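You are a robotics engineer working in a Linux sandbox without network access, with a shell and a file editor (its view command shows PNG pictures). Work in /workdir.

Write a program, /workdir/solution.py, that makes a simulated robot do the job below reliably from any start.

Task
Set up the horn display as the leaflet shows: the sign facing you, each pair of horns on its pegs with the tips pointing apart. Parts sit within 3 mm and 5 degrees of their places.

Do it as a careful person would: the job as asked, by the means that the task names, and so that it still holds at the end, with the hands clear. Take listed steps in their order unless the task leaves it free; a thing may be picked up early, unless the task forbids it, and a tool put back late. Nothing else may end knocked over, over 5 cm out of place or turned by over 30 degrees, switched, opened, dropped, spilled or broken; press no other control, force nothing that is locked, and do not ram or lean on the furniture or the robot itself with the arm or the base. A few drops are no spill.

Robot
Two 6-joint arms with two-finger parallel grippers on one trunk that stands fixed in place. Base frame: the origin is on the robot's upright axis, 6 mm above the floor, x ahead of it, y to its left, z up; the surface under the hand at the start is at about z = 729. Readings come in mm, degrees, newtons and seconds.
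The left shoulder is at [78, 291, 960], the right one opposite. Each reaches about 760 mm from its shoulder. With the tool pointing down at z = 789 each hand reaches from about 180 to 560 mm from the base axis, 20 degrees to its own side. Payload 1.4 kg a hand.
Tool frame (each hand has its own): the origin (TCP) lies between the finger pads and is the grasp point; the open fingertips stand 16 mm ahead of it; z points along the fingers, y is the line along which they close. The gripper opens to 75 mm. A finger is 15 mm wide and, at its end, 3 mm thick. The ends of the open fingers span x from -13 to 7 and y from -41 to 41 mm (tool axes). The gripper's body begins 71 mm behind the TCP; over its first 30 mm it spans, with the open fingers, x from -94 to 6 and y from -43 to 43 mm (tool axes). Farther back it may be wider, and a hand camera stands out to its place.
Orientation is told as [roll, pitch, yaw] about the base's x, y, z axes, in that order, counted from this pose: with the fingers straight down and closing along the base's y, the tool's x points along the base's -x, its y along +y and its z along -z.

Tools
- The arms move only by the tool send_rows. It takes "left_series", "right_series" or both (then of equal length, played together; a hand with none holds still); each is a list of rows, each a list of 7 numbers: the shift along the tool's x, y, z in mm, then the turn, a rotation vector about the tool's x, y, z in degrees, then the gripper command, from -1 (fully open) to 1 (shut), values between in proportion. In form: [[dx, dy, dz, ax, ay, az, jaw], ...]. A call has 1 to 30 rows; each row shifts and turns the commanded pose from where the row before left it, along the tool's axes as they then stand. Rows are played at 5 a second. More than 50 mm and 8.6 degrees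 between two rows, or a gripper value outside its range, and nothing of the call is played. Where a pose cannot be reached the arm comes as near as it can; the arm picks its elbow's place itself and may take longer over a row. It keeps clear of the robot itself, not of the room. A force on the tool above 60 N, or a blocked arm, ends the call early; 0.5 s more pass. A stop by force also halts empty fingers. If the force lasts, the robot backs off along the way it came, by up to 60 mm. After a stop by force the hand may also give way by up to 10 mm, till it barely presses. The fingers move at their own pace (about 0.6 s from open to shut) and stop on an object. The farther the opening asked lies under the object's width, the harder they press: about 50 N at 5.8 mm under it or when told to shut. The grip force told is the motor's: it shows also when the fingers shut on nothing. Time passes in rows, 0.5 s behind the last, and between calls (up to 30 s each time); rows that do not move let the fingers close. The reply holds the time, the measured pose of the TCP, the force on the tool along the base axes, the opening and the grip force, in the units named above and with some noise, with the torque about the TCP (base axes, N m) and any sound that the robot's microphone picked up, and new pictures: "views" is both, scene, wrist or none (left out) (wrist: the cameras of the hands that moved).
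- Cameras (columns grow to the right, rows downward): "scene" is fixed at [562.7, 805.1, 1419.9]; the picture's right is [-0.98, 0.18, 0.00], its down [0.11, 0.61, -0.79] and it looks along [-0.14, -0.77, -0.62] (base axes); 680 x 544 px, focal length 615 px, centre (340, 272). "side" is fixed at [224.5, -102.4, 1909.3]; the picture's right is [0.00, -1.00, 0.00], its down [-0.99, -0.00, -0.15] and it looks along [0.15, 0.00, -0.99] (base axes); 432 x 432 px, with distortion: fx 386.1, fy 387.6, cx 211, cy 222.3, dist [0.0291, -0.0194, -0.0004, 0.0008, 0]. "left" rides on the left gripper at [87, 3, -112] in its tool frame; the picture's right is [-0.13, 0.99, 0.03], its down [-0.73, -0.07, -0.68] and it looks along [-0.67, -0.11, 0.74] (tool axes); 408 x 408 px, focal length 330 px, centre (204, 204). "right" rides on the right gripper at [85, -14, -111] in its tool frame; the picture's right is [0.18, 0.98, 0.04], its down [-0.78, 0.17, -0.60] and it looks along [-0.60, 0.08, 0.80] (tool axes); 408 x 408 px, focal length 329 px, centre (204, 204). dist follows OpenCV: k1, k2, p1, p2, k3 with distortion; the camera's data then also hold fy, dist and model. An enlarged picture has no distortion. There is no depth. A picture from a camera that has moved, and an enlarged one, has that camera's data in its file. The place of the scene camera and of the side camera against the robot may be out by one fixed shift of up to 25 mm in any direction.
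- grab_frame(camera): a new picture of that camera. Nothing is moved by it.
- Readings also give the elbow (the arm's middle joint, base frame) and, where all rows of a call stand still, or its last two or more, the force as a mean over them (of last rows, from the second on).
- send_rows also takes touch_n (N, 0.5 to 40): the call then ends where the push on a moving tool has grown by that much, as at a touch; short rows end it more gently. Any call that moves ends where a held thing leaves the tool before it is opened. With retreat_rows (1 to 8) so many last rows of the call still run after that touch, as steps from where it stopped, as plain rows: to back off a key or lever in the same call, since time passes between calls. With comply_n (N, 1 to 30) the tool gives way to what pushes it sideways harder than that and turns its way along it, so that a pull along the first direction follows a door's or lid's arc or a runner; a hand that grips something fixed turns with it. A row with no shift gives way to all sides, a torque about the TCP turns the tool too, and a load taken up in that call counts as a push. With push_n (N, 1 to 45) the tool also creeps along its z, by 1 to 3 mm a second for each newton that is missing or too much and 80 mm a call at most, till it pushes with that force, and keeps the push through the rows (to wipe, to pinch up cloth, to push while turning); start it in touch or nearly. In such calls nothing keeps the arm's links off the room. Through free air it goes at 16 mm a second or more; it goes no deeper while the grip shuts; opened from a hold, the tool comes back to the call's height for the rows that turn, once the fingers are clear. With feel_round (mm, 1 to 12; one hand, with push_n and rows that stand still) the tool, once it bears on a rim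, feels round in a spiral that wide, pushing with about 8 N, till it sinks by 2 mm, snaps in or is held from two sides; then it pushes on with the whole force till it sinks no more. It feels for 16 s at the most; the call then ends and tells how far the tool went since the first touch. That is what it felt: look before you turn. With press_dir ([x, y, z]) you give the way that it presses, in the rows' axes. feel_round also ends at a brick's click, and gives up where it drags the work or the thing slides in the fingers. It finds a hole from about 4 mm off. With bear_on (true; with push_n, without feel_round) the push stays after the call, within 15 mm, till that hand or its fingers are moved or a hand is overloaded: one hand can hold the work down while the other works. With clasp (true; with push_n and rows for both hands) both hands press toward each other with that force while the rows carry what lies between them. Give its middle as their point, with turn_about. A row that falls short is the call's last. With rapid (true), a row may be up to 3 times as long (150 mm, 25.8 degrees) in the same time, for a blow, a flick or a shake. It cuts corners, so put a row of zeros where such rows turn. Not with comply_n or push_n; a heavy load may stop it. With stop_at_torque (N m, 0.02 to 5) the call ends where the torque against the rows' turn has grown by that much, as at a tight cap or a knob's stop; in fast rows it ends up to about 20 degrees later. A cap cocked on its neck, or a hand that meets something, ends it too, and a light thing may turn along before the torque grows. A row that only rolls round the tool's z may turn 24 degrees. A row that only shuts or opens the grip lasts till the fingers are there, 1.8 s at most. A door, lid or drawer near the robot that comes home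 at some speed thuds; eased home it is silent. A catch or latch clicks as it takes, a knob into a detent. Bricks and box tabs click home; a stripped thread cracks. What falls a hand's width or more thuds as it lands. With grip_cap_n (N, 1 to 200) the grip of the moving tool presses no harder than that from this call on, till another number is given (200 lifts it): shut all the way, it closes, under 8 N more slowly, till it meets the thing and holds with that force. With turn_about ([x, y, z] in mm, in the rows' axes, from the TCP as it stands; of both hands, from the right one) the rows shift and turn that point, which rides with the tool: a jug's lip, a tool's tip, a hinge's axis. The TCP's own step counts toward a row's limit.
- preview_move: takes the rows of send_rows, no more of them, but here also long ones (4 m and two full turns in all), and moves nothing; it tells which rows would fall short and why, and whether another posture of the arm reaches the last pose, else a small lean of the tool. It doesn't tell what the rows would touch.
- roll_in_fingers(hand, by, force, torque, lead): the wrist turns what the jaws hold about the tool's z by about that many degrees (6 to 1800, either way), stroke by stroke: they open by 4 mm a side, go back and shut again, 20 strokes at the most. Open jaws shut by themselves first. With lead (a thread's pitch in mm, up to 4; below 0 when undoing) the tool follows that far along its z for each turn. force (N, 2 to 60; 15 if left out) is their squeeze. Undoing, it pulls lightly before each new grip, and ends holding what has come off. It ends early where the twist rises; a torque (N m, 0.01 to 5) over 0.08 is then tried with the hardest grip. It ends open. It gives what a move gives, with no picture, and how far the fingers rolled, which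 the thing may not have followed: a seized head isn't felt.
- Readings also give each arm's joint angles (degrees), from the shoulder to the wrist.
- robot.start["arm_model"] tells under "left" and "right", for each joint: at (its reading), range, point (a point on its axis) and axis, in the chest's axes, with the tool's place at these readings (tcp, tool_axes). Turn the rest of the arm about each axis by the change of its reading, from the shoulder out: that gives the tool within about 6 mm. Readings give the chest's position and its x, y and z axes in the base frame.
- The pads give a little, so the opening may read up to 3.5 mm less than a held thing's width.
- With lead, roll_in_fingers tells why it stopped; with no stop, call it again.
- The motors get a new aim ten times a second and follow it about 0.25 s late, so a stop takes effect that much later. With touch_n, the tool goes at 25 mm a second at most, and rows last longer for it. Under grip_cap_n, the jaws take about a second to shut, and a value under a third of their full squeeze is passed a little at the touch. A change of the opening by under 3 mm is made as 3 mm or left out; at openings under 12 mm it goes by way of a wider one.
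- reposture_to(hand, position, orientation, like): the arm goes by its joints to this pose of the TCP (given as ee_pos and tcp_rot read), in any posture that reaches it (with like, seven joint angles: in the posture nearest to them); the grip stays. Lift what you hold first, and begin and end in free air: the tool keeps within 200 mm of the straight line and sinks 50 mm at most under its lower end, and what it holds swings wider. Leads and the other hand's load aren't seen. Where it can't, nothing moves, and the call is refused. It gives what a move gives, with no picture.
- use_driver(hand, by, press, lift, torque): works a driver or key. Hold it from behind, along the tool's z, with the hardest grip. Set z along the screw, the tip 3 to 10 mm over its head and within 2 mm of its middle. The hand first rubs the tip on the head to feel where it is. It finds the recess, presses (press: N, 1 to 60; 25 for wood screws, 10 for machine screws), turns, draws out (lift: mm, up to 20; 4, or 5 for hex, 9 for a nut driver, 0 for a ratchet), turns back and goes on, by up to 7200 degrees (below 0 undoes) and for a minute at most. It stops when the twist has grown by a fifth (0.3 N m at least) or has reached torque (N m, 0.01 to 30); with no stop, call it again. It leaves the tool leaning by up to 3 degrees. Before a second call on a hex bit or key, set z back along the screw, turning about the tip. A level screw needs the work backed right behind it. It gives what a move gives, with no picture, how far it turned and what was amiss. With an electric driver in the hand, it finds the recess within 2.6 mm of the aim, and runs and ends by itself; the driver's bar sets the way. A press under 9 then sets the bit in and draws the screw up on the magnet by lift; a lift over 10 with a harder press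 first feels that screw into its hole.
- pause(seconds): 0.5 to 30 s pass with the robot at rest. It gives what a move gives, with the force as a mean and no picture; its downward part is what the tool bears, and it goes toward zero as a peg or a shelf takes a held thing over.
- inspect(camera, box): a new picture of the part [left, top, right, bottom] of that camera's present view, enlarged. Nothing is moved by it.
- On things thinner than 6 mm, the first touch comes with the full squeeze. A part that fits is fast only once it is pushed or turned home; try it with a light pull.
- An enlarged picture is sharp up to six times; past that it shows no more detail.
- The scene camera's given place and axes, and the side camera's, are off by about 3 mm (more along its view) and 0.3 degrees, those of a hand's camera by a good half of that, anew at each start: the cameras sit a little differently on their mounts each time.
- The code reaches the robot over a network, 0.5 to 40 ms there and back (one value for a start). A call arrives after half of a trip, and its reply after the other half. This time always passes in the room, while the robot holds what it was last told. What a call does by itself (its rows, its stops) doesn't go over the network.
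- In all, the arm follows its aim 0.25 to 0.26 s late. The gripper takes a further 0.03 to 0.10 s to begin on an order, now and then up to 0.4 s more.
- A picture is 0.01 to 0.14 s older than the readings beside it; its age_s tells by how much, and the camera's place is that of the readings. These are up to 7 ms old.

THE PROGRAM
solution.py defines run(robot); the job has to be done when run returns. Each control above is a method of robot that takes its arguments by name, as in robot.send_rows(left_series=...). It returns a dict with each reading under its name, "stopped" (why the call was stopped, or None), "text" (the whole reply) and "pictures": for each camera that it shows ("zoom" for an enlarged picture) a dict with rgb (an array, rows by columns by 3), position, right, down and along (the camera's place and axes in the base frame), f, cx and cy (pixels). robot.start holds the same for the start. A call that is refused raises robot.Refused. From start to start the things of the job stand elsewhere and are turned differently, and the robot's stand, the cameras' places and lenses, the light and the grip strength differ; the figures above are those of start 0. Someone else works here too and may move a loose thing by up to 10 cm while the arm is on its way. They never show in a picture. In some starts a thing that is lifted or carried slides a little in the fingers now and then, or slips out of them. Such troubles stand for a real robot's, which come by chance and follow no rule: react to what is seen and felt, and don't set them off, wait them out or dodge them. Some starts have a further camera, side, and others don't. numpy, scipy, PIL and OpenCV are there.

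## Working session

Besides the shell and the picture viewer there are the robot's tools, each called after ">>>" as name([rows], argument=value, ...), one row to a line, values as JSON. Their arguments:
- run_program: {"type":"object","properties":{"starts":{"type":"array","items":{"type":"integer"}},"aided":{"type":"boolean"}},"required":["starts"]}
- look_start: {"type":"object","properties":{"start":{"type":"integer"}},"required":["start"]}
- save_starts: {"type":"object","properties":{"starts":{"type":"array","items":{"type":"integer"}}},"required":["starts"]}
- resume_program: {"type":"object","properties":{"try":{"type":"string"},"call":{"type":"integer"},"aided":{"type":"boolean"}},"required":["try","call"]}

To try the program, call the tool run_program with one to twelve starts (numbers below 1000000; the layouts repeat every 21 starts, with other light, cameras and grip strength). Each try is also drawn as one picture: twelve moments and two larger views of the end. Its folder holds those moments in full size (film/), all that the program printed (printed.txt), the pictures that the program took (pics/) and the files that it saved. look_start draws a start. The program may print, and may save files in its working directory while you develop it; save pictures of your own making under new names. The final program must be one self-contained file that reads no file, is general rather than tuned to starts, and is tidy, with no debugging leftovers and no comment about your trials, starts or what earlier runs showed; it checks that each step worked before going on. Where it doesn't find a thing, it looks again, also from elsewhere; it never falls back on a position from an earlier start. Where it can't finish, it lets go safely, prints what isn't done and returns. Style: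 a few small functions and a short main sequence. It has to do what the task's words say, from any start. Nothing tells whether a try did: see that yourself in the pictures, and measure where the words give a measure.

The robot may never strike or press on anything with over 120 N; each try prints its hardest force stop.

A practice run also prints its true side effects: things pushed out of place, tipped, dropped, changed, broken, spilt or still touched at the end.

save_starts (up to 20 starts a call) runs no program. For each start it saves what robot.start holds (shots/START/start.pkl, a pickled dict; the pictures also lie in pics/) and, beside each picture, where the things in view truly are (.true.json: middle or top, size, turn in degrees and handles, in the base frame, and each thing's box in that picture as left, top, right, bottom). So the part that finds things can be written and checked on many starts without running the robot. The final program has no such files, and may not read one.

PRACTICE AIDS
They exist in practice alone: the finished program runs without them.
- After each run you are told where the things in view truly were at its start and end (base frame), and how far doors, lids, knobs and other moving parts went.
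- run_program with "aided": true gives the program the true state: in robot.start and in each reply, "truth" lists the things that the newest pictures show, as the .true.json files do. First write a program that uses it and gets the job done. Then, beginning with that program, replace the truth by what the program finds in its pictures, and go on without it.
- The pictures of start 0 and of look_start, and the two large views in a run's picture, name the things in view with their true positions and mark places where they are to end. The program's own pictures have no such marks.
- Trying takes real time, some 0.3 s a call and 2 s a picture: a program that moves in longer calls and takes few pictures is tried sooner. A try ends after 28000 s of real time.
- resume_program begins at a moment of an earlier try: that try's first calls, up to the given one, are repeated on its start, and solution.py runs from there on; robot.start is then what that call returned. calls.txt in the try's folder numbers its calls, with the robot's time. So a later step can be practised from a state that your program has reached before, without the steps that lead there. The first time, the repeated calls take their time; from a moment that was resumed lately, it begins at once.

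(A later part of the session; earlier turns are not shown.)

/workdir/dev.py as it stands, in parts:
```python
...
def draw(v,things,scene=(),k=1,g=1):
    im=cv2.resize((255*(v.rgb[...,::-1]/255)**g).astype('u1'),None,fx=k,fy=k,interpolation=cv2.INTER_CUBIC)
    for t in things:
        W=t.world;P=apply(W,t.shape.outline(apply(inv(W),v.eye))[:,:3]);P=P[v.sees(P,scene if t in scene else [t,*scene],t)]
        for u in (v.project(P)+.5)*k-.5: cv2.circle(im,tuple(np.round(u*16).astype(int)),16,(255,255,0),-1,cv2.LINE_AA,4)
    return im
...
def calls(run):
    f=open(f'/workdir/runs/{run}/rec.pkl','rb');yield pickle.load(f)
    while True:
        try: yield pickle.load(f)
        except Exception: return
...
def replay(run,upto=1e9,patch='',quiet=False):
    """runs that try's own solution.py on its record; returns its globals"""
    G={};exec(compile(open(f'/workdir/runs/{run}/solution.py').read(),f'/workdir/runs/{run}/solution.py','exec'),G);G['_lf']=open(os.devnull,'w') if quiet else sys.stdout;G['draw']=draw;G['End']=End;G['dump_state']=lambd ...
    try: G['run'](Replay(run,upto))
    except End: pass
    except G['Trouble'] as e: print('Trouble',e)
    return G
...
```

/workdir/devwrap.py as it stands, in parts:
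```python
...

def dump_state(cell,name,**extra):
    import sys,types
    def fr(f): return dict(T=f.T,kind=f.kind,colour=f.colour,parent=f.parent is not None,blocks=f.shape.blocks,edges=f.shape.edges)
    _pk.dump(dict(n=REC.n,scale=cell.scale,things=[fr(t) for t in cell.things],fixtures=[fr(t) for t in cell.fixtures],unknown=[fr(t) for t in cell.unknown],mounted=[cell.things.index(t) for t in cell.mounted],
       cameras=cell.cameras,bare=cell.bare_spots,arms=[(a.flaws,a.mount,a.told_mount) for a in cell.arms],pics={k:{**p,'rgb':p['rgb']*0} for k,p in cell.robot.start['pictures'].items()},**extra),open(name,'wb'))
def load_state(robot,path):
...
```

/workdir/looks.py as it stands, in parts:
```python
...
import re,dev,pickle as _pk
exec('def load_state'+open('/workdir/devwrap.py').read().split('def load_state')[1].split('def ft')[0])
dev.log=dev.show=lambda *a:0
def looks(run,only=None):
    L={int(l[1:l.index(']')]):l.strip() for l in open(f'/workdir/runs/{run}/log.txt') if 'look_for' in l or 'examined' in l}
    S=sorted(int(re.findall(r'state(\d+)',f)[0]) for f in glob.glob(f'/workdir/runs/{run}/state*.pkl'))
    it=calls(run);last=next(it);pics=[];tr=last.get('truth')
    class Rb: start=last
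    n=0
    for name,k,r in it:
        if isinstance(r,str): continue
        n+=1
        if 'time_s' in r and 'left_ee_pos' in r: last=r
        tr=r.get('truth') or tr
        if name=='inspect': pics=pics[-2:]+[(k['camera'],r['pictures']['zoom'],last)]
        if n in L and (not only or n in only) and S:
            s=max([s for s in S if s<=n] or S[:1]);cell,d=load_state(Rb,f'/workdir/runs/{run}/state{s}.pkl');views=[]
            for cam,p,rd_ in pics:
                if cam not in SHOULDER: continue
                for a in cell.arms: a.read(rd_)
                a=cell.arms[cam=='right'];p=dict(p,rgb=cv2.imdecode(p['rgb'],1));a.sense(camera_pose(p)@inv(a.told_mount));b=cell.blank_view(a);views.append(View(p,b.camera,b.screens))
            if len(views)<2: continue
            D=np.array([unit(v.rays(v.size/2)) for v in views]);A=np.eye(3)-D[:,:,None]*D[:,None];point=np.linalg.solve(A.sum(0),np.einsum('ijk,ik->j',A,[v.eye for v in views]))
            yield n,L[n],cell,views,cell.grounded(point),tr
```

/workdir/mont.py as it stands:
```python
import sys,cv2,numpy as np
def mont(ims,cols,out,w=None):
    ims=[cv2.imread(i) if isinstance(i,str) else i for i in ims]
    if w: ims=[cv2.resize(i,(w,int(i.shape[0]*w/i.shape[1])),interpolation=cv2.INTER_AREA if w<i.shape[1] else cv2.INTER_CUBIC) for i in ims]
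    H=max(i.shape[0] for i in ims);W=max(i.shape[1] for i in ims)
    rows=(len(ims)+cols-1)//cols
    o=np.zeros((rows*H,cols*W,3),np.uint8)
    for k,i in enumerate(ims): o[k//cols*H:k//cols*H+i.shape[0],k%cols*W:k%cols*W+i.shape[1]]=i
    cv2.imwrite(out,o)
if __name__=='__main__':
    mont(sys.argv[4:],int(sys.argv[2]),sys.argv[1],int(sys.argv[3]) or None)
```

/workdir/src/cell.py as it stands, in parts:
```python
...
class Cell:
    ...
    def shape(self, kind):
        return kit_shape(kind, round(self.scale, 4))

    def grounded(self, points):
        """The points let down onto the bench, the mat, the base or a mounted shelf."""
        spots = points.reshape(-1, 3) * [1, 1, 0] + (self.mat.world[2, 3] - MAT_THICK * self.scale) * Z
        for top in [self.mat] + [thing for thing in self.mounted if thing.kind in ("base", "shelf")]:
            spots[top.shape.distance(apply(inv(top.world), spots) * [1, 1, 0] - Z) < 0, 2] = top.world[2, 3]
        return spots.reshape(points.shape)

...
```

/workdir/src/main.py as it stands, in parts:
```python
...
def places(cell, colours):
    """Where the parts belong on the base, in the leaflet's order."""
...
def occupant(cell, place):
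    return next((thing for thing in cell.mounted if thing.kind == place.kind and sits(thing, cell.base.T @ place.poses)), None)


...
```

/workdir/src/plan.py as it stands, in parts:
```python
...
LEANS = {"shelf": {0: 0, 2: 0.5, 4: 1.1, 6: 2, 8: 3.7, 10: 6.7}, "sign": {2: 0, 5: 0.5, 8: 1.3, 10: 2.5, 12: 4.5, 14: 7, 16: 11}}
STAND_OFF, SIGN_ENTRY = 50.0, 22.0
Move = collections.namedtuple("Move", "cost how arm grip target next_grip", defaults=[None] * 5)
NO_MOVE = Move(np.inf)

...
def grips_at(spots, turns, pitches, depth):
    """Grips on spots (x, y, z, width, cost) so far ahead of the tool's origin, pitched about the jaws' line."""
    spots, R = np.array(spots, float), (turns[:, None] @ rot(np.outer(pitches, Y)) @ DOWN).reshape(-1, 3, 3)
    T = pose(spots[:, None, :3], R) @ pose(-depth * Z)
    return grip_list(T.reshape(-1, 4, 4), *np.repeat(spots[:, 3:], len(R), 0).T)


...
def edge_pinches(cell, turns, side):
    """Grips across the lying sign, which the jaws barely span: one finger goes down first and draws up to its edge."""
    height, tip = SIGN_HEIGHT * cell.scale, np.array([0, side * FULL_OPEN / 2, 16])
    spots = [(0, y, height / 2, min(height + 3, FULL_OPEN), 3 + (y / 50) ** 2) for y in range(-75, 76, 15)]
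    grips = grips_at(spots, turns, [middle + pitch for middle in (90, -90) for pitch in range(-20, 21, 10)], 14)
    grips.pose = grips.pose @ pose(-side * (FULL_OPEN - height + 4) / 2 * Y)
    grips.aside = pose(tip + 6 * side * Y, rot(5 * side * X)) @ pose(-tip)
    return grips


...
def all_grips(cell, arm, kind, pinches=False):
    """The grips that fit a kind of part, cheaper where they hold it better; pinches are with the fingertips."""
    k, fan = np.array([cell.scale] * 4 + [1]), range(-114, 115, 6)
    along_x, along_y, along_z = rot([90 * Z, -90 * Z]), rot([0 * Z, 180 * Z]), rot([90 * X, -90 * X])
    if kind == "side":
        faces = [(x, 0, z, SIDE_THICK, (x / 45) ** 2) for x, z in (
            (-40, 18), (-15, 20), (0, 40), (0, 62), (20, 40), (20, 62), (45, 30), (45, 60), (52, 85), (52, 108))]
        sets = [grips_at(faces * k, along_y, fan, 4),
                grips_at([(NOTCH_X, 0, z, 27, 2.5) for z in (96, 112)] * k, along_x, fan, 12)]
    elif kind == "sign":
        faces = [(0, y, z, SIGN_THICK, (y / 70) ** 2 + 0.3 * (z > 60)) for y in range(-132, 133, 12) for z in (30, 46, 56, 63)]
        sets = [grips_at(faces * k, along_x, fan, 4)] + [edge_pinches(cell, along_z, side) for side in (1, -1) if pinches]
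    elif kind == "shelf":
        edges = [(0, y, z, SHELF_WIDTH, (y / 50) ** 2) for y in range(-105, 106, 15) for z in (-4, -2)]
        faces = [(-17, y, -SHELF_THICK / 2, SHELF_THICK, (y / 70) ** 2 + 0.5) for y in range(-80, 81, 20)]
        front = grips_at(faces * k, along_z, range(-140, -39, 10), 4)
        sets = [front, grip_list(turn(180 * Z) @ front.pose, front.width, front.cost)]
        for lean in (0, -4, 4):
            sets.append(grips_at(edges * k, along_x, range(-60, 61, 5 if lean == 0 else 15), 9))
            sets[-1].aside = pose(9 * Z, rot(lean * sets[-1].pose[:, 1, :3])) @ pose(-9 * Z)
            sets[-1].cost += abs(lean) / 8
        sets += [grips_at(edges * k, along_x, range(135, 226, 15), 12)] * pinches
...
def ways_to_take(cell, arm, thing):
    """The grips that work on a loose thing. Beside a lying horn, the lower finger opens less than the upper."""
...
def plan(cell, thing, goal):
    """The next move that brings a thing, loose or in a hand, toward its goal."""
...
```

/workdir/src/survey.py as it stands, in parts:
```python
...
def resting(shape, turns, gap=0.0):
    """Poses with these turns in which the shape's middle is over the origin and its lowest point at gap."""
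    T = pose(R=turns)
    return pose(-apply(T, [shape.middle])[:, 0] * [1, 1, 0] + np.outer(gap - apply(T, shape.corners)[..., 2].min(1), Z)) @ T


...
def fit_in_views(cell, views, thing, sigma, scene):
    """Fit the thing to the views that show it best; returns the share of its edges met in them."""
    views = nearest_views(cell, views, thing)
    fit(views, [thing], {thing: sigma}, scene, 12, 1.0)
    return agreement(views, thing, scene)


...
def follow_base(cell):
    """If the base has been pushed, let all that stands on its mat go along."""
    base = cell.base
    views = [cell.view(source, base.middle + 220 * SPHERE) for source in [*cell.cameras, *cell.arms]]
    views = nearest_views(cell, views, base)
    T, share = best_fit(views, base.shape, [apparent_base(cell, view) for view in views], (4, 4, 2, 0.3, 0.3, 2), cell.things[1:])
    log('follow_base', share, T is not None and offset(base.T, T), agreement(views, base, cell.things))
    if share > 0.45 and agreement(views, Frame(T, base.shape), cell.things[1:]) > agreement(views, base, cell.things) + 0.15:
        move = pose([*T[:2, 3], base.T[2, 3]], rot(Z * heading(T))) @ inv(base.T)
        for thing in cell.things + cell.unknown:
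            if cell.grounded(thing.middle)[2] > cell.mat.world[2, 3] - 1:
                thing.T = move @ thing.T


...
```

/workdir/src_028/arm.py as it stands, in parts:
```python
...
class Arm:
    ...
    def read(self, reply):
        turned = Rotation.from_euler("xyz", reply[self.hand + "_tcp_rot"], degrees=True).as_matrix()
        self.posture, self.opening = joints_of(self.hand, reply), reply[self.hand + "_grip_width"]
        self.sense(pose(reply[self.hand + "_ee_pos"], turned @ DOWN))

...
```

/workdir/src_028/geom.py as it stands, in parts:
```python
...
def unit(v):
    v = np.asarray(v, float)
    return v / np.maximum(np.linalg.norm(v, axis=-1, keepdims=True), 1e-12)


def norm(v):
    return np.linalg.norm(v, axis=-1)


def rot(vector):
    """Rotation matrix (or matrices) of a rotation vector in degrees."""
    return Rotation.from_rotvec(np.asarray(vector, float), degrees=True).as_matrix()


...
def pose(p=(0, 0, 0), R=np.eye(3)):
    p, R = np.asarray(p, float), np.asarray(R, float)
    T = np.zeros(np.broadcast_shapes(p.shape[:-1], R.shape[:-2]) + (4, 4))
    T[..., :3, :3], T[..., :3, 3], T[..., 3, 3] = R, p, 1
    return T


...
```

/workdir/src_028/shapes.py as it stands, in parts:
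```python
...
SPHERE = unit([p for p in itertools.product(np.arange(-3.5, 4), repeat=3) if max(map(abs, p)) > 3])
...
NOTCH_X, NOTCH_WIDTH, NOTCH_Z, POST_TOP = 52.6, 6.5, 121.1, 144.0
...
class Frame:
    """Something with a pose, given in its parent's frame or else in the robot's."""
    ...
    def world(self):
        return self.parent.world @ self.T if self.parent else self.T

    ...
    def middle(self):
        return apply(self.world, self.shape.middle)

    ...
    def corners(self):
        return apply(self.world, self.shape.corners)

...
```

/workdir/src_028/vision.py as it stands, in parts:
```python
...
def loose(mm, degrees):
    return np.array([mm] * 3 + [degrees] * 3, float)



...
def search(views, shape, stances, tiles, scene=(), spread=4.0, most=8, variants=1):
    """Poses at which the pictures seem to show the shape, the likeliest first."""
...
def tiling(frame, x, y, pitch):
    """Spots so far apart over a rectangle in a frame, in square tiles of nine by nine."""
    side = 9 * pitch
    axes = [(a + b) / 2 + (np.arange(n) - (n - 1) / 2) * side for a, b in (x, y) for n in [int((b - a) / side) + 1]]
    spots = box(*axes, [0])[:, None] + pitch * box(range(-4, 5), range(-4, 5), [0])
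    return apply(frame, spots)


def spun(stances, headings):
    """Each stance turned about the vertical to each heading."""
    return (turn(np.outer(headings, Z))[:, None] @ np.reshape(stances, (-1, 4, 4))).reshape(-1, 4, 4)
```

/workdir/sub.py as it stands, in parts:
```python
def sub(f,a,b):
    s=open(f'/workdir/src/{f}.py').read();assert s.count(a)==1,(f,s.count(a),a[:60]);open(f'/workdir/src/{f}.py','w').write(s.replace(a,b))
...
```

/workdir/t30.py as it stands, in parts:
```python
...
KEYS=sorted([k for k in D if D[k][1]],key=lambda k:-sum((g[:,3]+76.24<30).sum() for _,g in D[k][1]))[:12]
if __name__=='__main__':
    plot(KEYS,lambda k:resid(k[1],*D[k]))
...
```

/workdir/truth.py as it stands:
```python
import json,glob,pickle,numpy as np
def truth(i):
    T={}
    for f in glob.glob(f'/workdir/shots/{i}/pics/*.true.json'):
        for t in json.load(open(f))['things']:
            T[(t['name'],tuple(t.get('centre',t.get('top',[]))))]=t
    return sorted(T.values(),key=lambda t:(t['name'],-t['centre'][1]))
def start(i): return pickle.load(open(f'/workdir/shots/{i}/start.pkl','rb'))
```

```bash
cd /workdir && sed -n 205,250p src/vision.py; sed -n '1,9p' src/calib.py; sed -n 85,146p src/vision.py; cat t32.py
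```

```text
def score_tile(view, maps, free, shape, stances, spots):
    """For each stance at each of some close spots: how much of its outline meets edges, and is in sight."""
    T = inv(view.camera.world) @ pose(spots.mean(0)) @ stances
    local = shape.sketches[np.argmax(unit(inv(T)[:, :3, 3] - shape.middle) @ SPHERE.T, 1)]
    points = apply(T, local[..., :3])
    across = np.cross(points, local[..., 3:] @ np.swapaxes(T[:, :3, :3], 1, 2))
    direction = np.round(np.arctan2(across[..., 1], across[..., 0]) * 8 / np.pi).astype(np.int32) % 8
    shifts = ((spots - spots.mean(0)) @ view.camera.world[:3, :3]).astype(np.float32)
    x, y, z = (points[..., i, None].astype(np.float32) + shifts[:, i] for i in range(3))
    gain = np.float32(view.f) / np.maximum(z, 1)
    column, row = (np.clip(v * gain + np.float32(c + 0.5), 0, int(n) - 1).astype(np.int32)
                   for v, c, n in zip((x, y), view.centre, view.size))
    pixels = row * free.shape[1] + column
    hits = maps.take(direction[..., None] * free.size + pixels).sum(1, dtype=np.int16) / 120
    return np.array([hits, free.take(pixels).sum(1, dtype=np.int16)]) / pixels.shape[1]


def search(views, shape, stances, tiles, scene=(), spread=4.0, most=8, variants=1):
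    """Poses at which the pictures seem to show the shape, the likeliest first."""
    height = apply(stances, [shape.middle])[:, 0, 2].mean() + 8
    totals = np.zeros((len(tiles), 2, len(stances), tiles.shape[1]), np.float16)
    for view in views:
        maps, free = edge_maps(view, scene, tiles[..., 2].mean() + height, spread)
        in_sight = view.sample(view.project(tiles + height * Z), free.view(np.uint8)).mean(1) > 0.15
        for i in np.flatnonzero(in_sight | (len(views) == 1)):
            totals[i] += score_tile(view, maps, free, shape, stances, tiles[i])
    found = []
    vacant = clearance(np.insert(tiles + 11 * Z, 3, 8, 2)[:, :, None], scene, 1.0) > 0
    for spots, (met, seen), allowed in zip(tiles, totals, vacant):
        scores = met / (seen + 2) * allowed
        for i in np.argsort(-scores.max(1))[:variants]:
            found.append((scores[i].max(), pose(spots[scores[i].argmax()]) @ stances[i]))
    return [T for _, T in sorted(found, key=lambda pair: -pair[0])[:most]]


def tiling(frame, x, y, pitch):
    """Spots so far apart over a rectangle in a frame, in square tiles of nine by nine."""
    side = 9 * pitch
    axes = [(a + b) / 2 + (np.arange(n) - (n - 1) / 2) * side for a, b in (x, y) for n in [int((b - a) / side) + 1]]
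    spots = box(*axes, [0])[:, None] + pitch * box(range(-4, 5), range(-4, 5), [0])
    return apply(frame, spots)


def spun(stances, headings):
    """Each stance turned about the vertical to each heading."""
    return (turn(np.outer(headings, Z))[:, None] @ np.reshape(stances, (-1, 4, 4))).reshape(-1, 4, 4)

# ---------------------------------------------------------------- calibrating on the base
def best_fit(views, shape, guesses, sigma, scene=()):
    """The best of some guessed poses after fitting, with the share of its edges that were met."""
    trials = [Frame(T, shape) for T in guesses]
    marks = [fit(views, [trial], {trial: sigma}, scene)[0] for trial in trials]
    shares = [share * count / (count + 10) for share, count in marks]
    return (trials[np.argmax(shares)].T, max(shares)) if trials else (None, 0.0)

def edge_terms(view, thing, scene, free, wide, slack):
    """For the thing's visible edge points: how they shift with the free frames, edges nearby, and how plain they should be."""
    W, C = thing.world, view.camera.world
    eye = apply(inv(W), view.eye)
    local = thing.shape.outline(eye)
    plain = np.pad(thing.shape.plainness(eye), (0, len(local) - len(thing.shape.edges)), constant_values=1)
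    points = apply(W, local[:, :3])
    seen = view.sees(points, scene if thing in scene else [thing, *scene], thing)
    seen &= norm(np.cross(unit(points - view.eye), local[:, 3:] @ W[:3, :3].T)) > 0.2
    if not seen.any():
        return None
    points = points[seen]
    pixels = view.project(points)
    normals = unit(view.project(points + 0.1 * local[seen, 3:] @ W[:3, :3].T) - pixels)[:, ::-1] * [1, -1]
    per_mm = view.f / ((points - view.eye) @ C[:3, 2])
    pull = np.column_stack([normals, -(normals * (pixels - view.centre)).sum(1) / view.f])
    pull = per_mm[:, None] * pull @ C[:3, :3].T
    columns = []
    for frame, sigma in free.items():
        F = frame.world
        force = pull @ F[:3, :3] * (thing.rides_on(frame) - view.camera.rides_on(frame))
        columns.append(np.hstack([force, np.radians(np.cross(apply(inv(F), points), force))]) * sigma)
    J = np.hstack(columns)
    reach = min(5 + wide * np.percentile(norm(J), 90), 120)
    noise = np.hypot(0.5, max(thing.shape.rough, slack) * per_mm)
    return (J, *edge_peaks(view, pixels, normals, per_mm, reach), noise), plain[seen] / (plain[seen].sum() + 25)


def best_guess(J, places, strengths, noise, guesses, moved, widths):
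    """Draw each guess to the nearest edges; returns the best, how firm it is, and how well each point then fits."""
    J, places, strengths, noise = (a.astype(np.float32) for a in (J, places.T, strengths.T, noise))
    for width in widths:
        spread = 1.5 * noise + np.float32(width) * norm(J)
        miss = (places[:, None] - guesses.astype(np.float32) @ J.T) / spread
        match = strengths[:, None] * np.exp(-0.5 * np.minimum(miss * miss, 30))
        total = match.sum(0) + 1e-9
        weight = total / (total + 0.3) / spread ** 2 / 2
        aim = (match * places[:, None]).sum(0) / total
        firmness = J.T * weight[:, None] @ J
        guesses = np.linalg.solve(firmness + np.eye(J.shape[1]), ((weight * aim) @ J - moved)[..., None])[..., 0]
    met = match.max(0)
    best = np.argmax(met.sum(1) - ((guesses + moved) ** 2).sum(1))
    return guesses[best], firmness[best], met[best]


def wide_guess(terms, tries, random):
    guesses = random.normal(size=(tries, terms[0].shape[1])) * (np.arange(tries) > 0)[:, None]
    return best_guess(*terms, guesses, 0, (0.5, 0.3, 0.2, 0.1, 0.05, 0.02, 0))


def guess_in_turn(groups, tries, random):
    """Match one thing in one picture after the other, each within the room that the earlier ones leave."""
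    size = groups[0][0].shape[1]
    mean, room = np.zeros(size), np.eye(size)
    for J, places, *others in sorted(groups, key=lambda group: -len(group[0]) * random.uniform(1, 3)):
        guess, firmness, met = wide_guess((J @ room, places - (J @ mean)[:, None], *others), tries, random)
        if met.sum() > 0.35 * len(met) + 3:
            gains, ways = np.linalg.eigh(firmness)
            mean, room = mean + room @ guess, room @ ways / np.sqrt(1 + abs(gains) / 20)
    return mean


# t32.py RUN n.. : redo the close looks, draw the best fit
from looks import *
np.set_printoptions(precision=1,suppress=True,linewidth=160)
rows=[]
for run in sys.argv[1].split(','):
  for n,line,cell,views,point,tr in looks(run,[int(a) for a in sys.argv[2:]]):
    reach=110 if 'look_for 110' in line else 20;t0=time.time()
    cell.things=[t for t in cell.things if t.kind!='horn' or t in cell.mounted or agreement(views,t,cell.things)>.6 and norm(t.middle-point)>45]
    dev.close_views=lambda *a:views
    m,t=dev.examine(cell,'horn',point,reach)
    print(run[4:],line[:27],'|',round(m,2),t and (t.middle,round(float(t.T[2,2]),2),t.colour),'%.0fs'%(time.time()-t0))
    if t: rows.append(np.hstack([cv2.resize(draw(v,[t],cell.things,g=.7),(340,340),interpolation=cv2.INTER_AREA) for v in (views*2)[:3]]))
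if rows: cv2.imwrite('tmp/m.png',np.vstack(rows[:4]))
```

```bash
cd /workdir && for r in 108 110 113 115 118 119 124 125; do echo "== $r"; grep -E "^\[" runs/029_start$r/log.txt | grep -E "INJECTED|left the tool.*\)$|look_for|#####|\] ==|TROUBLE|examined|cand" | awk '/INJECTED|left the tool/{c=0;on=1} /#####/{on=0} on&&c++<7' | grep -v "test drop" | sed -E 's/\.0\b//g; s/\. /  /g; s/\.\]/]/g; s/, /,/g; s/\[ +/[/g; s/ +/ /g; s/\b0\././g' | cut -c1-90; done 2>&1 | awk '/INJECTED DROP sign \[-1(90|26)/{skip=6} skip-->0{next} {print}'
```

```text
== 108
[428] INJECTED DROP sign [-141.3 17.3 27 ]
[438] == mount 1.91 right sign [-.5 -12.8 49.2] [0 3.1 -9.5] [0 -2 0]
[442] TROUBLE the sign has slid in the fingers
[450] == mount 4.22 right sign [-.3 -14.7 77.9] [.2 2 -9.8] [0 -5 0]
[540] == nudge 1.08 right sign [-2.2 -159.6 30.8] [7.7 4.2 -4.8] [0 0 0]
== 110
[150] INJECTED DROP side [-7.1 -144.5 44.5]
[174] look_for 110 .77 [37.7 62.1 -29.5 -76 10.5 6.6] 
[174] == hand over 4.29 left side [55.3 -0 108.2] [-9.5 0 -3.1] [0 0 0]
[220] == mount .21 right side [-2.6 .1 63.2] [6.7 -.1 -7.4] [0 0 0]
== 113
[510] INJECTED DROP sign [-67.1 45 78.8]
[535] look_for 110 .68 [97.5 33.3 -28.9 -134.1 -37.5 110.3] 
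[535] == hand over 7.88 left sign [-13.2 19.8 32.7] [9.4 -3.4 0 ] [0 0 0]
[610] == mount 1.05 right sign [-.1 -62.2 31.5] [-0 6.7 -7.4] [0 -2 0]
[678] == nudge 1.07 right sign [-2.2 -158.6 30.8] [7.7 4.2 -4.8] [0 0 0]
== 115
[270] TROUBLE the right arm was stopped (stopped in row 17 (right hand): the held thing le
[292] look_for 110 .69 [6.1 -10.7 -29.8 76.4 24.5 10.6] 
[292] TROUBLE no way was found to handle the side
[304] TROUBLE no way was found to handle the side
[315] TROUBLE no way was found to handle the side
[326] TROUBLE no way was found to handle the side
[337] TROUBLE no way was found to handle the side
== 118
[324] INJECTED DROP shelf [-152.8 122.7 85.5]
[349] look_for 110 .68 [16.5 -7.7 -86.9 4.9 4.4 -179 ] 
[349] == mount 1.39 right shelf [-0 19 5.9] [0 -5 -8.7] [0 0 0]
[541] INJECTED DROP sign [-158.1 43.7 34.3]
[566] look_for 110 .79 [23 35.2 -26.9 110.9 41.1 -131.1] 
[566] == hand over 7.18 right sign [-13.2 -34.8 30.1] [9.4 3.4 0 ] [0 0 0]
[635] == mount .81 left sign [.1 49.3 54.4] [0 -9.1 -4.1] [0 -2 0]
[700] == nudge .9 right sign [-6.9 -151.9 30.8] [8.7 1.3 -4.8] [0 0 0]
== 119
[245] INJECTED DROP side [22.9 -151 36.7]
[255] == hand over 2.72 left side [57.4 -.2 111.9] [-9.8 0 -2.1] [0 0 0]
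[260] TROUBLE the side has slid in the fingers
[268] == hand over 3.69 left side [39.5 -.7 139.8] [-9.5 .2 -3.1] [0 0 0]
[293] == mount 1.66 right side [-45.6 -.2 20.3] [6.7 -0 -7.4] [0 0 0]
== 124
[230] TROUBLE the left arm was stopped (stopped in row 4 (left hand): the held thing left 
[253] look_for 110 .35 [-22.4 -18.5 -75.2 1.6 -.7 8.6] 
[303] cand side .29 [531.6 -179.8 846.1]
[310] examined .23
[310] cand side .28 [507.5 164.1 827.3]
[318] examined .25
[318] cand side .26 [287.9 -261.9 750.1]
== 125
[291] INJECTED DROP shelf [-198.4 -158.7 24.8]
[314] look_for 110 .75 [-12.1 -5.4 -48 -2.4 -15.8 3.1] 
[314] == mount 1.62 left shelf [-0 -19.7 5.4] [0 5.7 -8.2] [0 0 0]
```

```bash
cd /workdir && cat sub.py; grep -E "^\[" runs/029_start125/log.txt | grep -E "look_for|#####|\] ==|TROUBLE|examined|cand|AUDIT" | sed -n 12,22p | cut -c1-120
cat > snap.py <<'E'
# snap.py RUN N : replays a try up to call N and stores the cell in tmp/snap_RUN_N.pkl ; snap(RUN,N) loads it with today's code
from looks import *
def snap(run,n):
    it=calls(run);last=next(it);tr=last.get('truth')
    class Rb: start=last
    for i,(name,k,r) in enumerate(it,1):
        if i>n: break
        if 'left_ee_pos' in r: last=r
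        tr=r.get('truth') or tr
    cell,d=load_state(Rb,f'/workdir/tmp/snap_{run}_{n}.pkl');cell.mishaps=d['mishaps']
    for a in cell.arms: a.read(last)
    return cell,d,tr
if __name__=='__main__' and sys.argv[1:]:
    run,n=sys.argv[1],int(sys.argv[2])
    G=replay(run,n,patch='show=lambda *a:0\n'+'def dump2'+open('/workdir/devwrap.py').read().split('def dump_state')[1].split('def load_state')[0],quiet=True)
    c=G['cell'];G['dump2'](c,f'/workdir/tmp/snap_{run}_{n}.pkl',colours=G['DEV']['colours'],mishaps=c.mishaps);print('ok',G['REC'].n)
E
(time python snap.py 029_start115 292) 2>&1 | tail -4
```

```text
def sub(f,a,b):
    s=open(f'/workdir/src/{f}.py').read();assert s.count(a)==1,(f,s.count(a),a[:60]);open(f'/workdir/src/{f}.py','w').write(s.replace(a,b))
def subdef(f,name,new):
    """replace a top-level def"""
    import re
    s=open(f'/workdir/src/{f}.py').read();m=re.search(r'^def %s\(.*?(?=\n\n\n|\Z)'%name,s,re.S|re.M);assert m,name
    open(f'/workdir/src/{f}.py','w').write((s[:m.start()]+new.strip('\n')+s[m.end():] if new else s[:m.start()]+s[m.end()+3:]).rstrip('\n')+'\n')
[100] cand horn 0.83 [ 575.  -263.7  766.5]
[100] cand horn 0.83 [588.6 254.  765.6]
[100] cand horn 0.83 [ 663.  -316.9  757.5]
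[100] cand horn 0.81 [562.7 436.2 759.2]
[100] cand horn 0.8 [509.8 360.6 768.8]
[100] cand horn 0.79 [ 377.4 -351.5  768.4]
[120] ##### left side 219.7
[120] == hand over 4.76 right side  [ 54.3  -0.  105.5] [-9.8  0.  -2.1] [0. 0. 0.]
[167] == mount 0.19 left side  [-3.   0.2 61.9] [ 6.7 -0.1 -7.4] [0. 0. 0.]
[200]   AUDIT 0.74 [-0.2  0.2 -0.1  0.1  0.1  0.1]
[201] ##### right side 308.9

real	1m23.050s
user	1m21.803s
sys	0m1.116s
```

```bash
cd /workdir && ls -la tmp/snap_*; grep -E "^\[" runs/029_start125/log.txt | grep -E "look_for|#####|\] ==|TROUBLE|examined|cand|AUDIT" | awk '{n=substr($1,2)+0} n>314' | head -12 | cut -c1-120; (python snap.py 029_start124 242 > tmp/s1.txt 2>&1 &) ; sleep 1
```

```text
-rw-r--r-- 1 agent agent 2799431 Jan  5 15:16 tmp/snap_029_start115_292.pkl
[395]   AUDIT 0.77 [-0.1 -0.7  0.1 -0.  -0.1  0.1]
[396] ##### upper shelf 458.5
[396] TROUBLE no way was found to handle the shelf
[411] TROUBLE no way was found to handle the shelf
[427] TROUBLE no way was found to handle the shelf
[443] TROUBLE no way was found to handle the shelf
[459] TROUBLE no way was found to handle the shelf
[475] TROUBLE no way was found to handle the shelf
[491] TROUBLE no way was found to handle the shelf
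[507] TROUBLE no way was found to handle the shelf
[523] TROUBLE no way was found to handle the shelf
[539] TROUBLE no way was found to handle the shelf
```

```bash
cd /workdir && (python snap.py 029_start125 396 > tmp/s2.txt 2>&1 &) ; cat > tmp/a.py <<'E'
from sub import *
sub('plan','''        sets = [grips_at(faces * k, along_y, fan, 4),
                grips_at([(NOTCH_X, 0, z, 27, 2.5) for z in (96, 112)] * k, along_x, fan, 12)]
''','''        sets = [grips_at(faces * k, along_y, fan, 4),
                grips_at([(NOTCH_X, 0, z, 27, 2.5) for z in (96, 112)] * k, along_x, fan, 12)]
        for depth in (13, 15, 18) * pinches:
            sets.append(grips_at([(NOTCH_X, 0, 90, 27, 2), (NOTCH_X, 0, 108, 27, 3), (0, 0, -8, 67.2, 4)] * k, along_x, circuit, depth))
            sets.append(grips_at([(-59, 0, 17.3, 34.5, 3), (-44, 0, 22.6, 45.2, 3), (-23, 0, 10, 48.9, 3)] * k, along_z, circuit, depth))
''')
sub('plan','''    k, fan = np.array([cell.scale] * 4 + [1]), range(-114, 115, 6)
''','''    k, fan, circuit = np.array([cell.scale] * 4 + [1]), range(-114, 115, 6), range(0, 360, 5)
''')
sub('plan','''(y / 50) ** 2) for y in range(-105, 106, 15) for z in (-4, -2)]''','''(y / 50) ** 2 + max(z, 0)) for y in range(-105, 106, 15) for z in (-4, -2, 2.5)]''')
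sub('survey','''            if cell.grounded(thing.middle)[2] > cell.mat.world[2, 3] - 1:''','''            if not thing.parent and cell.grounded(thing.middle)[2] > cell.mat.world[2, 3] - 1:''')
E
python - < tmp/a.py; grep -n "def grips_at" -A6 src/plan.py | head -3; grep -n "^DOWN" src/*.py; cat src/hand.py | head -60
```

```text
31:def grips_at(spots, turns, pitches, depth):
32-    """Grips on spots (x, y, z, width, cost) so far ahead of the tool's origin, pitched about the jaws' line."""
33-    spots, R = np.array(spots, float), (turns[:, None] @ rot(np.outer(pitches, Y)) @ DOWN).reshape(-1, 3, 3)
src/geom.py:3:DOWN = np.diag([-1.0, 1.0, -1.0])

# ---------------------------------------------------------------- the robot's own body
# Levels of a finger along the tool's z: its back edge (x), its inner and its outer face (y).
FINGER = np.array([(13.7, -4.2, 0, 2.9), (0, -19.2, 0.6, 5.3), (-15, -31.6, 1.3, 8.3), (-34, -48.2, 2.3, 16.7),
                   (-44, -68, 2.8, 22), (-54, -94, 3.3, 26), (-72, -94, 3.5, 27)], float)
FINGER_FRONT, FULL_OPEN = 6.5, 75.0
LIMBS = {1: Shape([box((-40, 40), (-42, 42), (0, 300))]), 2: Shape([box((-30, 280), (-42, 42), (20, 95))]),
         3: Shape([box((-35, 100), (-40, 40), (-108, 30))])}
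LIMB_BALLS = {1: [(0, 0, z, 55) for z in (150, 210, 270)], 2: [(x, 0, 58, 52) for x in (45, 95, 145, 195, 245)],
              3: [(0, 0, -74, 46), (70, 0, -74, 46), (60, 0, -25, 46)]}
LIMB_BALL_COUNT, UPPER_ARM_GIRTH = sum(map(len, LIMB_BALLS.values())), 57.0
CAMERA_BODY, CAMERA_BRACKET = Shape([box((-13, 13), (-13, 13), (-24, -3))]), box((-14, 66), (-10, 10), (-126, -116))


@functools.lru_cache(maxsize=None)
def hand_shape(opening):
    blocks, edges = [box((-94, 9), (-46, 46), (-92, -62)), box((-74, -14), (-28, 28), (-200, -90))], []
    for side in (-1, 1):
        levels = [box((back, FINGER_FRONT), side * (opening / 2 + np.array(faces)), [z]) for z, back, *faces in FINGER]
        blocks += [np.vstack(pair) for pair in zip(levels, levels[1:])]
        edges += [line(a[i], b[i], 2) for a, b in zip(levels[:3], levels[1:]) for i in (0, 3)]
        edges += [line(*levels[0][pair], 2) for pair in ([0, 2], [2, 3])]
    return Shape(blocks + [CAMERA_BRACKET], np.vstack(edges), rough=0.3)


def hand_balls(lens):
    """Balls that fill the shut hand: centre, radius, and the way each goes as the jaws open."""
    balls = [(x, y, -81, 19, 0) for x in (-79, -56, -32, -9) for y in (-27, 0, 27)]
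    balls += [(-44, 0, z, 36, 0) for z in (-110, -140)] + [(*lens + (6, 0, -7), 22, 0)]
    balls += [(x, lens[1] / 2, -120, 12, 0) for x in (0, 20, 40, 60)]
    for z in (14.4, 9, 3, -4, -12, -21, -32, -44, -57):
        back, inner, outer = (np.interp(-z, -FINGER[:, 0], column) for column in FINGER.T[1:])
        radius = (outer - inner) / 2 + 0.01 * (16 - z)
        for x in np.linspace(back + radius - 2, FINGER_FRONT - radius, int((9 - back) / (4 + radius)) + 1):
            balls += [(x, side * (inner + radius), z, radius, side) for side in (-1, 1)]
    return np.array(balls, float)


def carried(T, balls):
    """Balls (centre, radius) carried by one pose or by each of many."""
    centres = apply(T, balls[..., :3])
    return np.concatenate([centres, np.broadcast_to(balls[..., 3:4], centres.shape[:-1] + (1,))], -1)


def clearance(balls, obstacles, far=30.0):
    """The least gap, up to far, between each group of balls and the obstacles."""
    flat = balls.reshape(-1, 4).astype(np.float32)
    centres, radii = flat[:, :3].copy(), flat[:, 3].copy()
    squares, gaps = (centres * centres).sum(1), np.full(len(flat), float(far))
    for obstacle in obstacles:
        W, shape = obstacle.world, obstacle.shape
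        middle = apply(W, shape.middle).astype(np.float32)
        rough = np.sqrt(abs(squares - centres @ (2 * middle) + middle @ middle)) - radii - float(shape.radius)
        near = np.flatnonzero(rough < far)
        for part in np.array_split(near, len(near) // 4000 + 1) if len(near) else ():
            fine = shape.distance(apply(inv(W), centres[part])) - radii[part]
            gaps[part] = np.minimum(gaps[part], np.maximum(rough[part], fine))
    return gaps.reshape(balls.shape[:-1]).min(-1)
```

```bash
cd /workdir && cat > tmp/a.py <<'E'
from sub import *
sub('plan','''        sets = [grips_at(faces * k, along_y, fan, 4),
                grips_at([(NOTCH_X, 0, z, 27, 2.5) for z in (96, 112)] * k, along_x, fan, 12)]
        for depth in (13, 15, 18) * pinches:
            sets.append(grips_at([(NOTCH_X, 0, 90, 27, 2), (NOTCH_X, 0, 108, 27, 3), (0, 0, -8, 67.2, 4)] * k, along_x, circuit, depth))
            sets.append(grips_at([(-59, 0, 17.3, 34.5, 3), (-44, 0, 22.6, 45.2, 3), (-23, 0, 10, 48.9, 3)] * k, along_z, circuit, depth))
''','''        post = [(NOTCH_X, 0, z, 27, 2.5) for z in (96, 112)]
        sets = [grips_at(faces * k, along_y, fan, 4), grips_at(post * k, along_x, fan, 12)]
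        for depth in (13, 15) * pinches:
            sets.append(grips_at((post + [(0, 0, -8, 67.2, 4)]) * k, along_x, FACE_ON, depth))
            sets.append(grips_at([(-46, 0, 22.6, 45.2, 3)] * k, along_z, FACE_ON, depth))
''')
sub('plan','''    k, fan, circuit = np.array([cell.scale] * 4 + [1]), range(-114, 115, 6), range(0, 360, 5)
''','''    k, fan = np.array([cell.scale] * 4 + [1]), range(-114, 115, 6)
''')
sub('plan','''STAND_OFF, SIGN_ENTRY = 50.0, 22.0
''','''STAND_OFF, SIGN_ENTRY = 50.0, 22.0
FACE_ON = np.add.outer((90, -90), range(-45, 46, 5)).ravel()
''')
sub('plan','''grips_at(spots, turns, [middle + pitch for middle in (90, -90) for pitch in range(-20, 21, 10)], 14)''','''grips_at(spots, turns, FACE_ON, 14)''')
E
python - < tmp/a.py; cat > tmp/b.py <<'E'
from dev import *
np.set_printoptions(precision=2,suppress=True)
for nm,t in (('x',rot([90*Z,-90*Z])),('z',rot([90*X,-90*X]))):
    g=grips_at([(0,0,0,1,1)],t,[0,90,-90,180],0);print(nm,[(tuple(T[:3,1].round()),tuple(T[:3,2].round())) for T in g.pose[:4]].__repr__().replace('np.float64',''))
E
python - < tmp/b.py; cat tmp/s1.txt tmp/s2.txt; ls tmp/snap*
```

```text
x [(((-1.0), (0.0), (0.0)), ((0.0), (0.0), (-1.0))), (((-1.0), (0.0), (0.0)), ((-0.0), (-1.0), (-0.0))), (((-1.0), (0.0), (0.0)), ((0.0), (1.0), (-0.0))), (((-1.0), (0.0), (0.0)), ((-0.0), (-0.0), (1.0)))]
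z [(((0.0), (0.0), (1.0)), ((0.0), (1.0), (-0.0))), (((0.0), (0.0), (1.0)), ((-1.0), (0.0), (-0.0))), (((0.0), (0.0), (1.0)), ((1.0), (0.0), (-0.0))), (((0.0), (0.0), (1.0)), ((-0.0), (-1.0), (0.0)))]
At the right side: the left arm was stopped (stopped in row 4 (left hand): the held thing left the tool; the commanded pose is now the measured one).
ok 242
tmp/snap_029_start115_292.pkl
tmp/snap_029_start124_242.pkl
```

```bash
cd /workdir && python - <<'E'
from sub import *
sub('plan','''* k, along_z, FACE_ON, depth))''','''* k, along_z, FACE_ON + 90, depth))''')
E
sleep 45; cat > tmp/b.py <<'E'
import sys;sys.argv=sys.argv[:1]
from snap import *
np.set_printoptions(precision=2,suppress=True,linewidth=160)
for run,n,kind in (('029_start115',292,'side'),('029_start125',396,'shelf')):
    cell,d,tr=snap(run,n)
    P=next(P for P in places(cell,d['colours']) if not occupant(cell,P))
    t=[t for t in cell.things if t.kind==kind and t not in cell.mounted][0]
    print(P.name,t.middle,t.T[2,:3],'ground',cell.grounded(t.middle)[2],'lowest',t.corners[:,2].min(),[(x['centre'],x['tilt']) for x in tr if kind in x['name']])
    for a in cell.arms:
        g=ways_to_take(cell,a,t);print(a.hand,len(g),len(g) and (g.cost.min(),np.unique(g.width.round())))
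    t0=time.time();m=plan(cell,t,cell.base.T@P.poses);print(m.how,m.cost,m.arm and (m.arm.hand,m.grip.width,(t.T@m.grip.pose)[:3,2]),time.time()-t0)
E
python - < tmp/b.py
```

```text
right side [ 665.4 -102.   780. ] [0. 1. 0.] ground 757.2395670366968 lowest 775.2437011996119 [([666.0, -100.0, 779.0], 90), ([591.0, 194.0, 842.0], 0)]
left 0 0
right 4 (np.float64(9.022027818968514), array([47.]))
hand over 14.008203123837513 ('right', np.float64(46.72609693964338), array([ 0.35,  0.24, -0.91])) 1.6499905586242676
upper shelf [ 318.64 -142.87  736.48] [0.21 0.03 0.98] ground 725.9048487302333 lowest 718.1137143893382 [([524.0, 19.0, 797.0], 0), ([320.0, -141.0, 744.0], 24)]
left 11 (np.float64(12.18823664873592), array([48.]))
right 28 (np.float64(11.840599664322886), array([48.]))
hand over 16.10521142996982 ('right', np.float64(48.37419307670054), array([ 0.21, -0.05, -0.98])) 6.830363512039185
```

```bash
cd /workdir && cat > tmp/b.py <<'E'
import sys;sys.argv=sys.argv[:1]
from looks import *
for n,line,cell,views,point,tr in looks('029_start124',[253]):
    cv2.imwrite('tmp/m.png',np.hstack([cv2.resize(draw(v,[],cell.things,g=.7),(400,400),interpolation=cv2.INTER_AREA) for v in views]))
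E
python - < tmp/b.py
```

```text
(no output)
```

View /workdir/tmp/m.png

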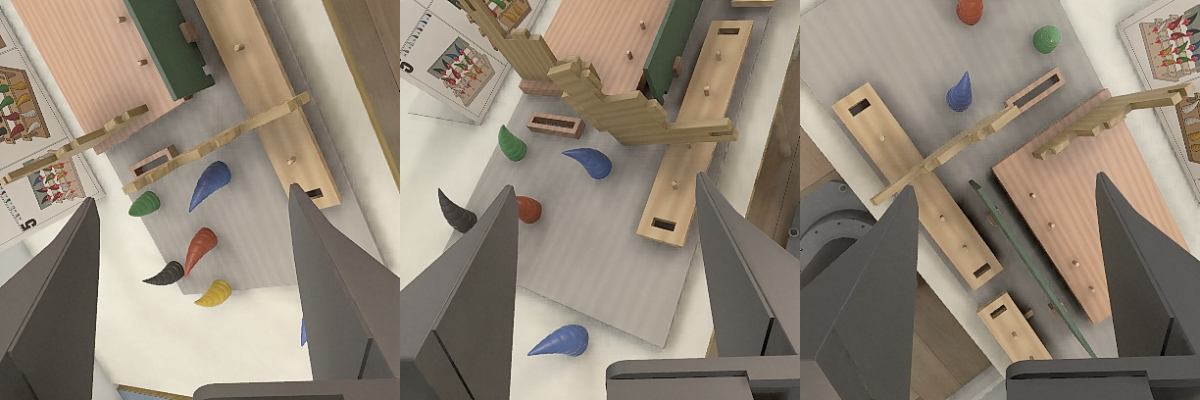

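```bash
cd /workdir && grep -n "sketches" -A8 src/shapes.py | head -30; cat > t36.py <<'E'
# t36.py : any-attitude search on recorded close looks of fallen boards
import sys;A=sys.argv[1:];sys.argv=sys.argv[:1]
from looks import *
np.set_printoptions(precision=1,suppress=True,linewidth=160)
pitch,spread,dh=map(float,A[:3])
for run,n,kind in (('029_start124',253,'side'),('029_start125',314,'shelf'),('029_start113',535,'sign'),('029_start115',292,'side'),('029_start118',566,'sign'),('029_start110',174,'side'))[int(A[3])::2]:
  for n,line,cell,views,point,tr in looks(run,[n]):
    loose_=[t for t in cell.things if t.kind==kind and t not in cell.mounted]
    far=lambda t:min([norm(x['centre']-t.middle) for x in tr if kind in x['name']] or [0])
    cell.things.remove(max(loose_,key=far));shape=cell.shape(kind);t0=time.time()
    tiles=cell.grounded(tiling(pose(point),(-100,100),(-100,100),pitch))
    R=rot(unit(np.cross(SPHERE,Z))*np.degrees(np.arccos(SPHERE[:,2:])));found=[]
    for c in range(8):
        st=spun(resting(shape,R[c::8],4.),np.arange(0,360,dh))
        for rank,T in enumerate(search(views,shape,st,tiles,cell.things,spread,6,3)):
            t=Frame(T,shape,kind=kind);fit_in_views(cell,views,t,loose(7,7),cell.things);found.append((fit_in_views(cell,views,t,loose(3,3),cell.things),rank,t))
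    found.sort(key=lambda f:-f[0]);t=found[0][2]
    print(run,kind,[(round(float(m),2),r) for m,r,_ in found[:8]],t.middle,'err %.0f'%far(t),'%.0fs'%(time.time()-t0),flush=True)
E
(python t36.py 8 10 6 0 > tmp/o0.txt 2>&1 &); python t36.py 8 10 6 1; sleep 20; cat tmp/o0.txt
```

```text
67:    def sketches(self):
68-        """A fixed number of visible outline points for each direction of SPHERE."""
69:        sketches = []
70-        for eye in self.middle + 500 * SPHERE:
71-            points = self.outline(eye)
72-            hidden = self.hides(eye, points[:, :3], -0.05)
73-            points = points[~hidden | hidden.all()]
74:            sketches.append(points[np.linspace(0, len(points) - 1, int(self.radius / 2) + 6).astype(int)])
75:        return np.array(sketches)
76-
77-    @functools.cached_property
78-    def balls(self):
79-        """Balls (centre, radius) along the body's edges and through its inside."""
80-        grid = self.middle + box(*[np.arange(-160, 161, 20)] * 3)
81-        inside = np.column_stack([grid, -self.distance(grid)])
82-        edges = self.edges[::3, :4] * [1, 1, 1, 0]
83-        return np.vstack([edges, self.rings[4::3, :4], self.rings[-1:, :4], inside[inside[:, 3] > 0]])
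029_start125 shelf [(0.55, 5), (0.53, 5), (0.51, 2), (0.5, 4), (0.49, 1), (0.49, 5), (0.48, 3), (0.48, 0)] [ 136.  -156.9  871. ] err 224 12s
029_start115 side [(0.68, 1), (0.68, 2), (0.68, 0), (0.68, 0), (0.68, 0), (0.68, 0), (0.68, 2), (0.52, 1)] [ 665.1 -102.1  780.7] err 3 36s
029_start110 side [(0.47, 2), (0.47, 4), (0.45, 0), (0.44, 0), (0.43, 2), (0.42, 3), (0.4, 3), (0.38, 5)] [ 400.5 -346.5  839.6] err 148 35s
029_start124 side [(0.71, 1), (0.71, 2), (0.71, 1), (0.71, 0), (0.71, 0), (0.71, 2), (0.71, 0), (0.45, 1)] [394.4 161.7 830.8] err 4 35s
029_start113 sign [(0.79, 0), (0.79, 1), (0.79, 2), (0.79, 2), (0.79, 1), (0.79, 0), (0.79, 2), (0.79, 0)] [ 343.  -134.8  771.2] err 5 43s
```

```bash
cd /workdir && cat tmp/o0.txt | tail -1; cat > tmp/b.py <<'E'
import sys;sys.argv=sys.argv[:1]
from looks import *
rows=[]
for run,n,kind in (('029_start125',314,'shelf'),('029_start110',174,'side')):
  for n,line,cell,views,point,tr in looks(run,[n]):
    print(point,len(views),[(x['centre'],x['tilt']) for x in tr if kind in x['name']],[t.middle.round() for t in cell.things if t.kind==kind])
    rows.append(np.hstack([cv2.resize(draw(v,[],cell.things,g=.7),(330,330),interpolation=cv2.INTER_AREA) for v in (views*2)[:3]]))
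cv2.imwrite('tmp/m.png',np.vstack(rows))
E
python - < tmp/b.py
```

```text
029_start113 sign [(0.79, 0), (0.79, 1), (0.79, 2), (0.79, 2), (0.79, 1), (0.79, 0), (0.79, 2), (0.79, 0)] [ 343.  -134.8  771.2] err 5 43s
[ 185.1 -245.7  725.9] 3 [([363.0, 161.0, 753.0], 0), ([320.0, -141.0, 744.0], 24)] [array([363., 164., 753.]), array([ 352., -148.,  753.])]
[ 383.6 -325.7  764.1] 3 [([508.0, -9.0, 823.0], 0), ([435.0, -465.0, 758.0], 94)] [array([ 411., -408.,  823.]), array([505., -11., 823.])]
```

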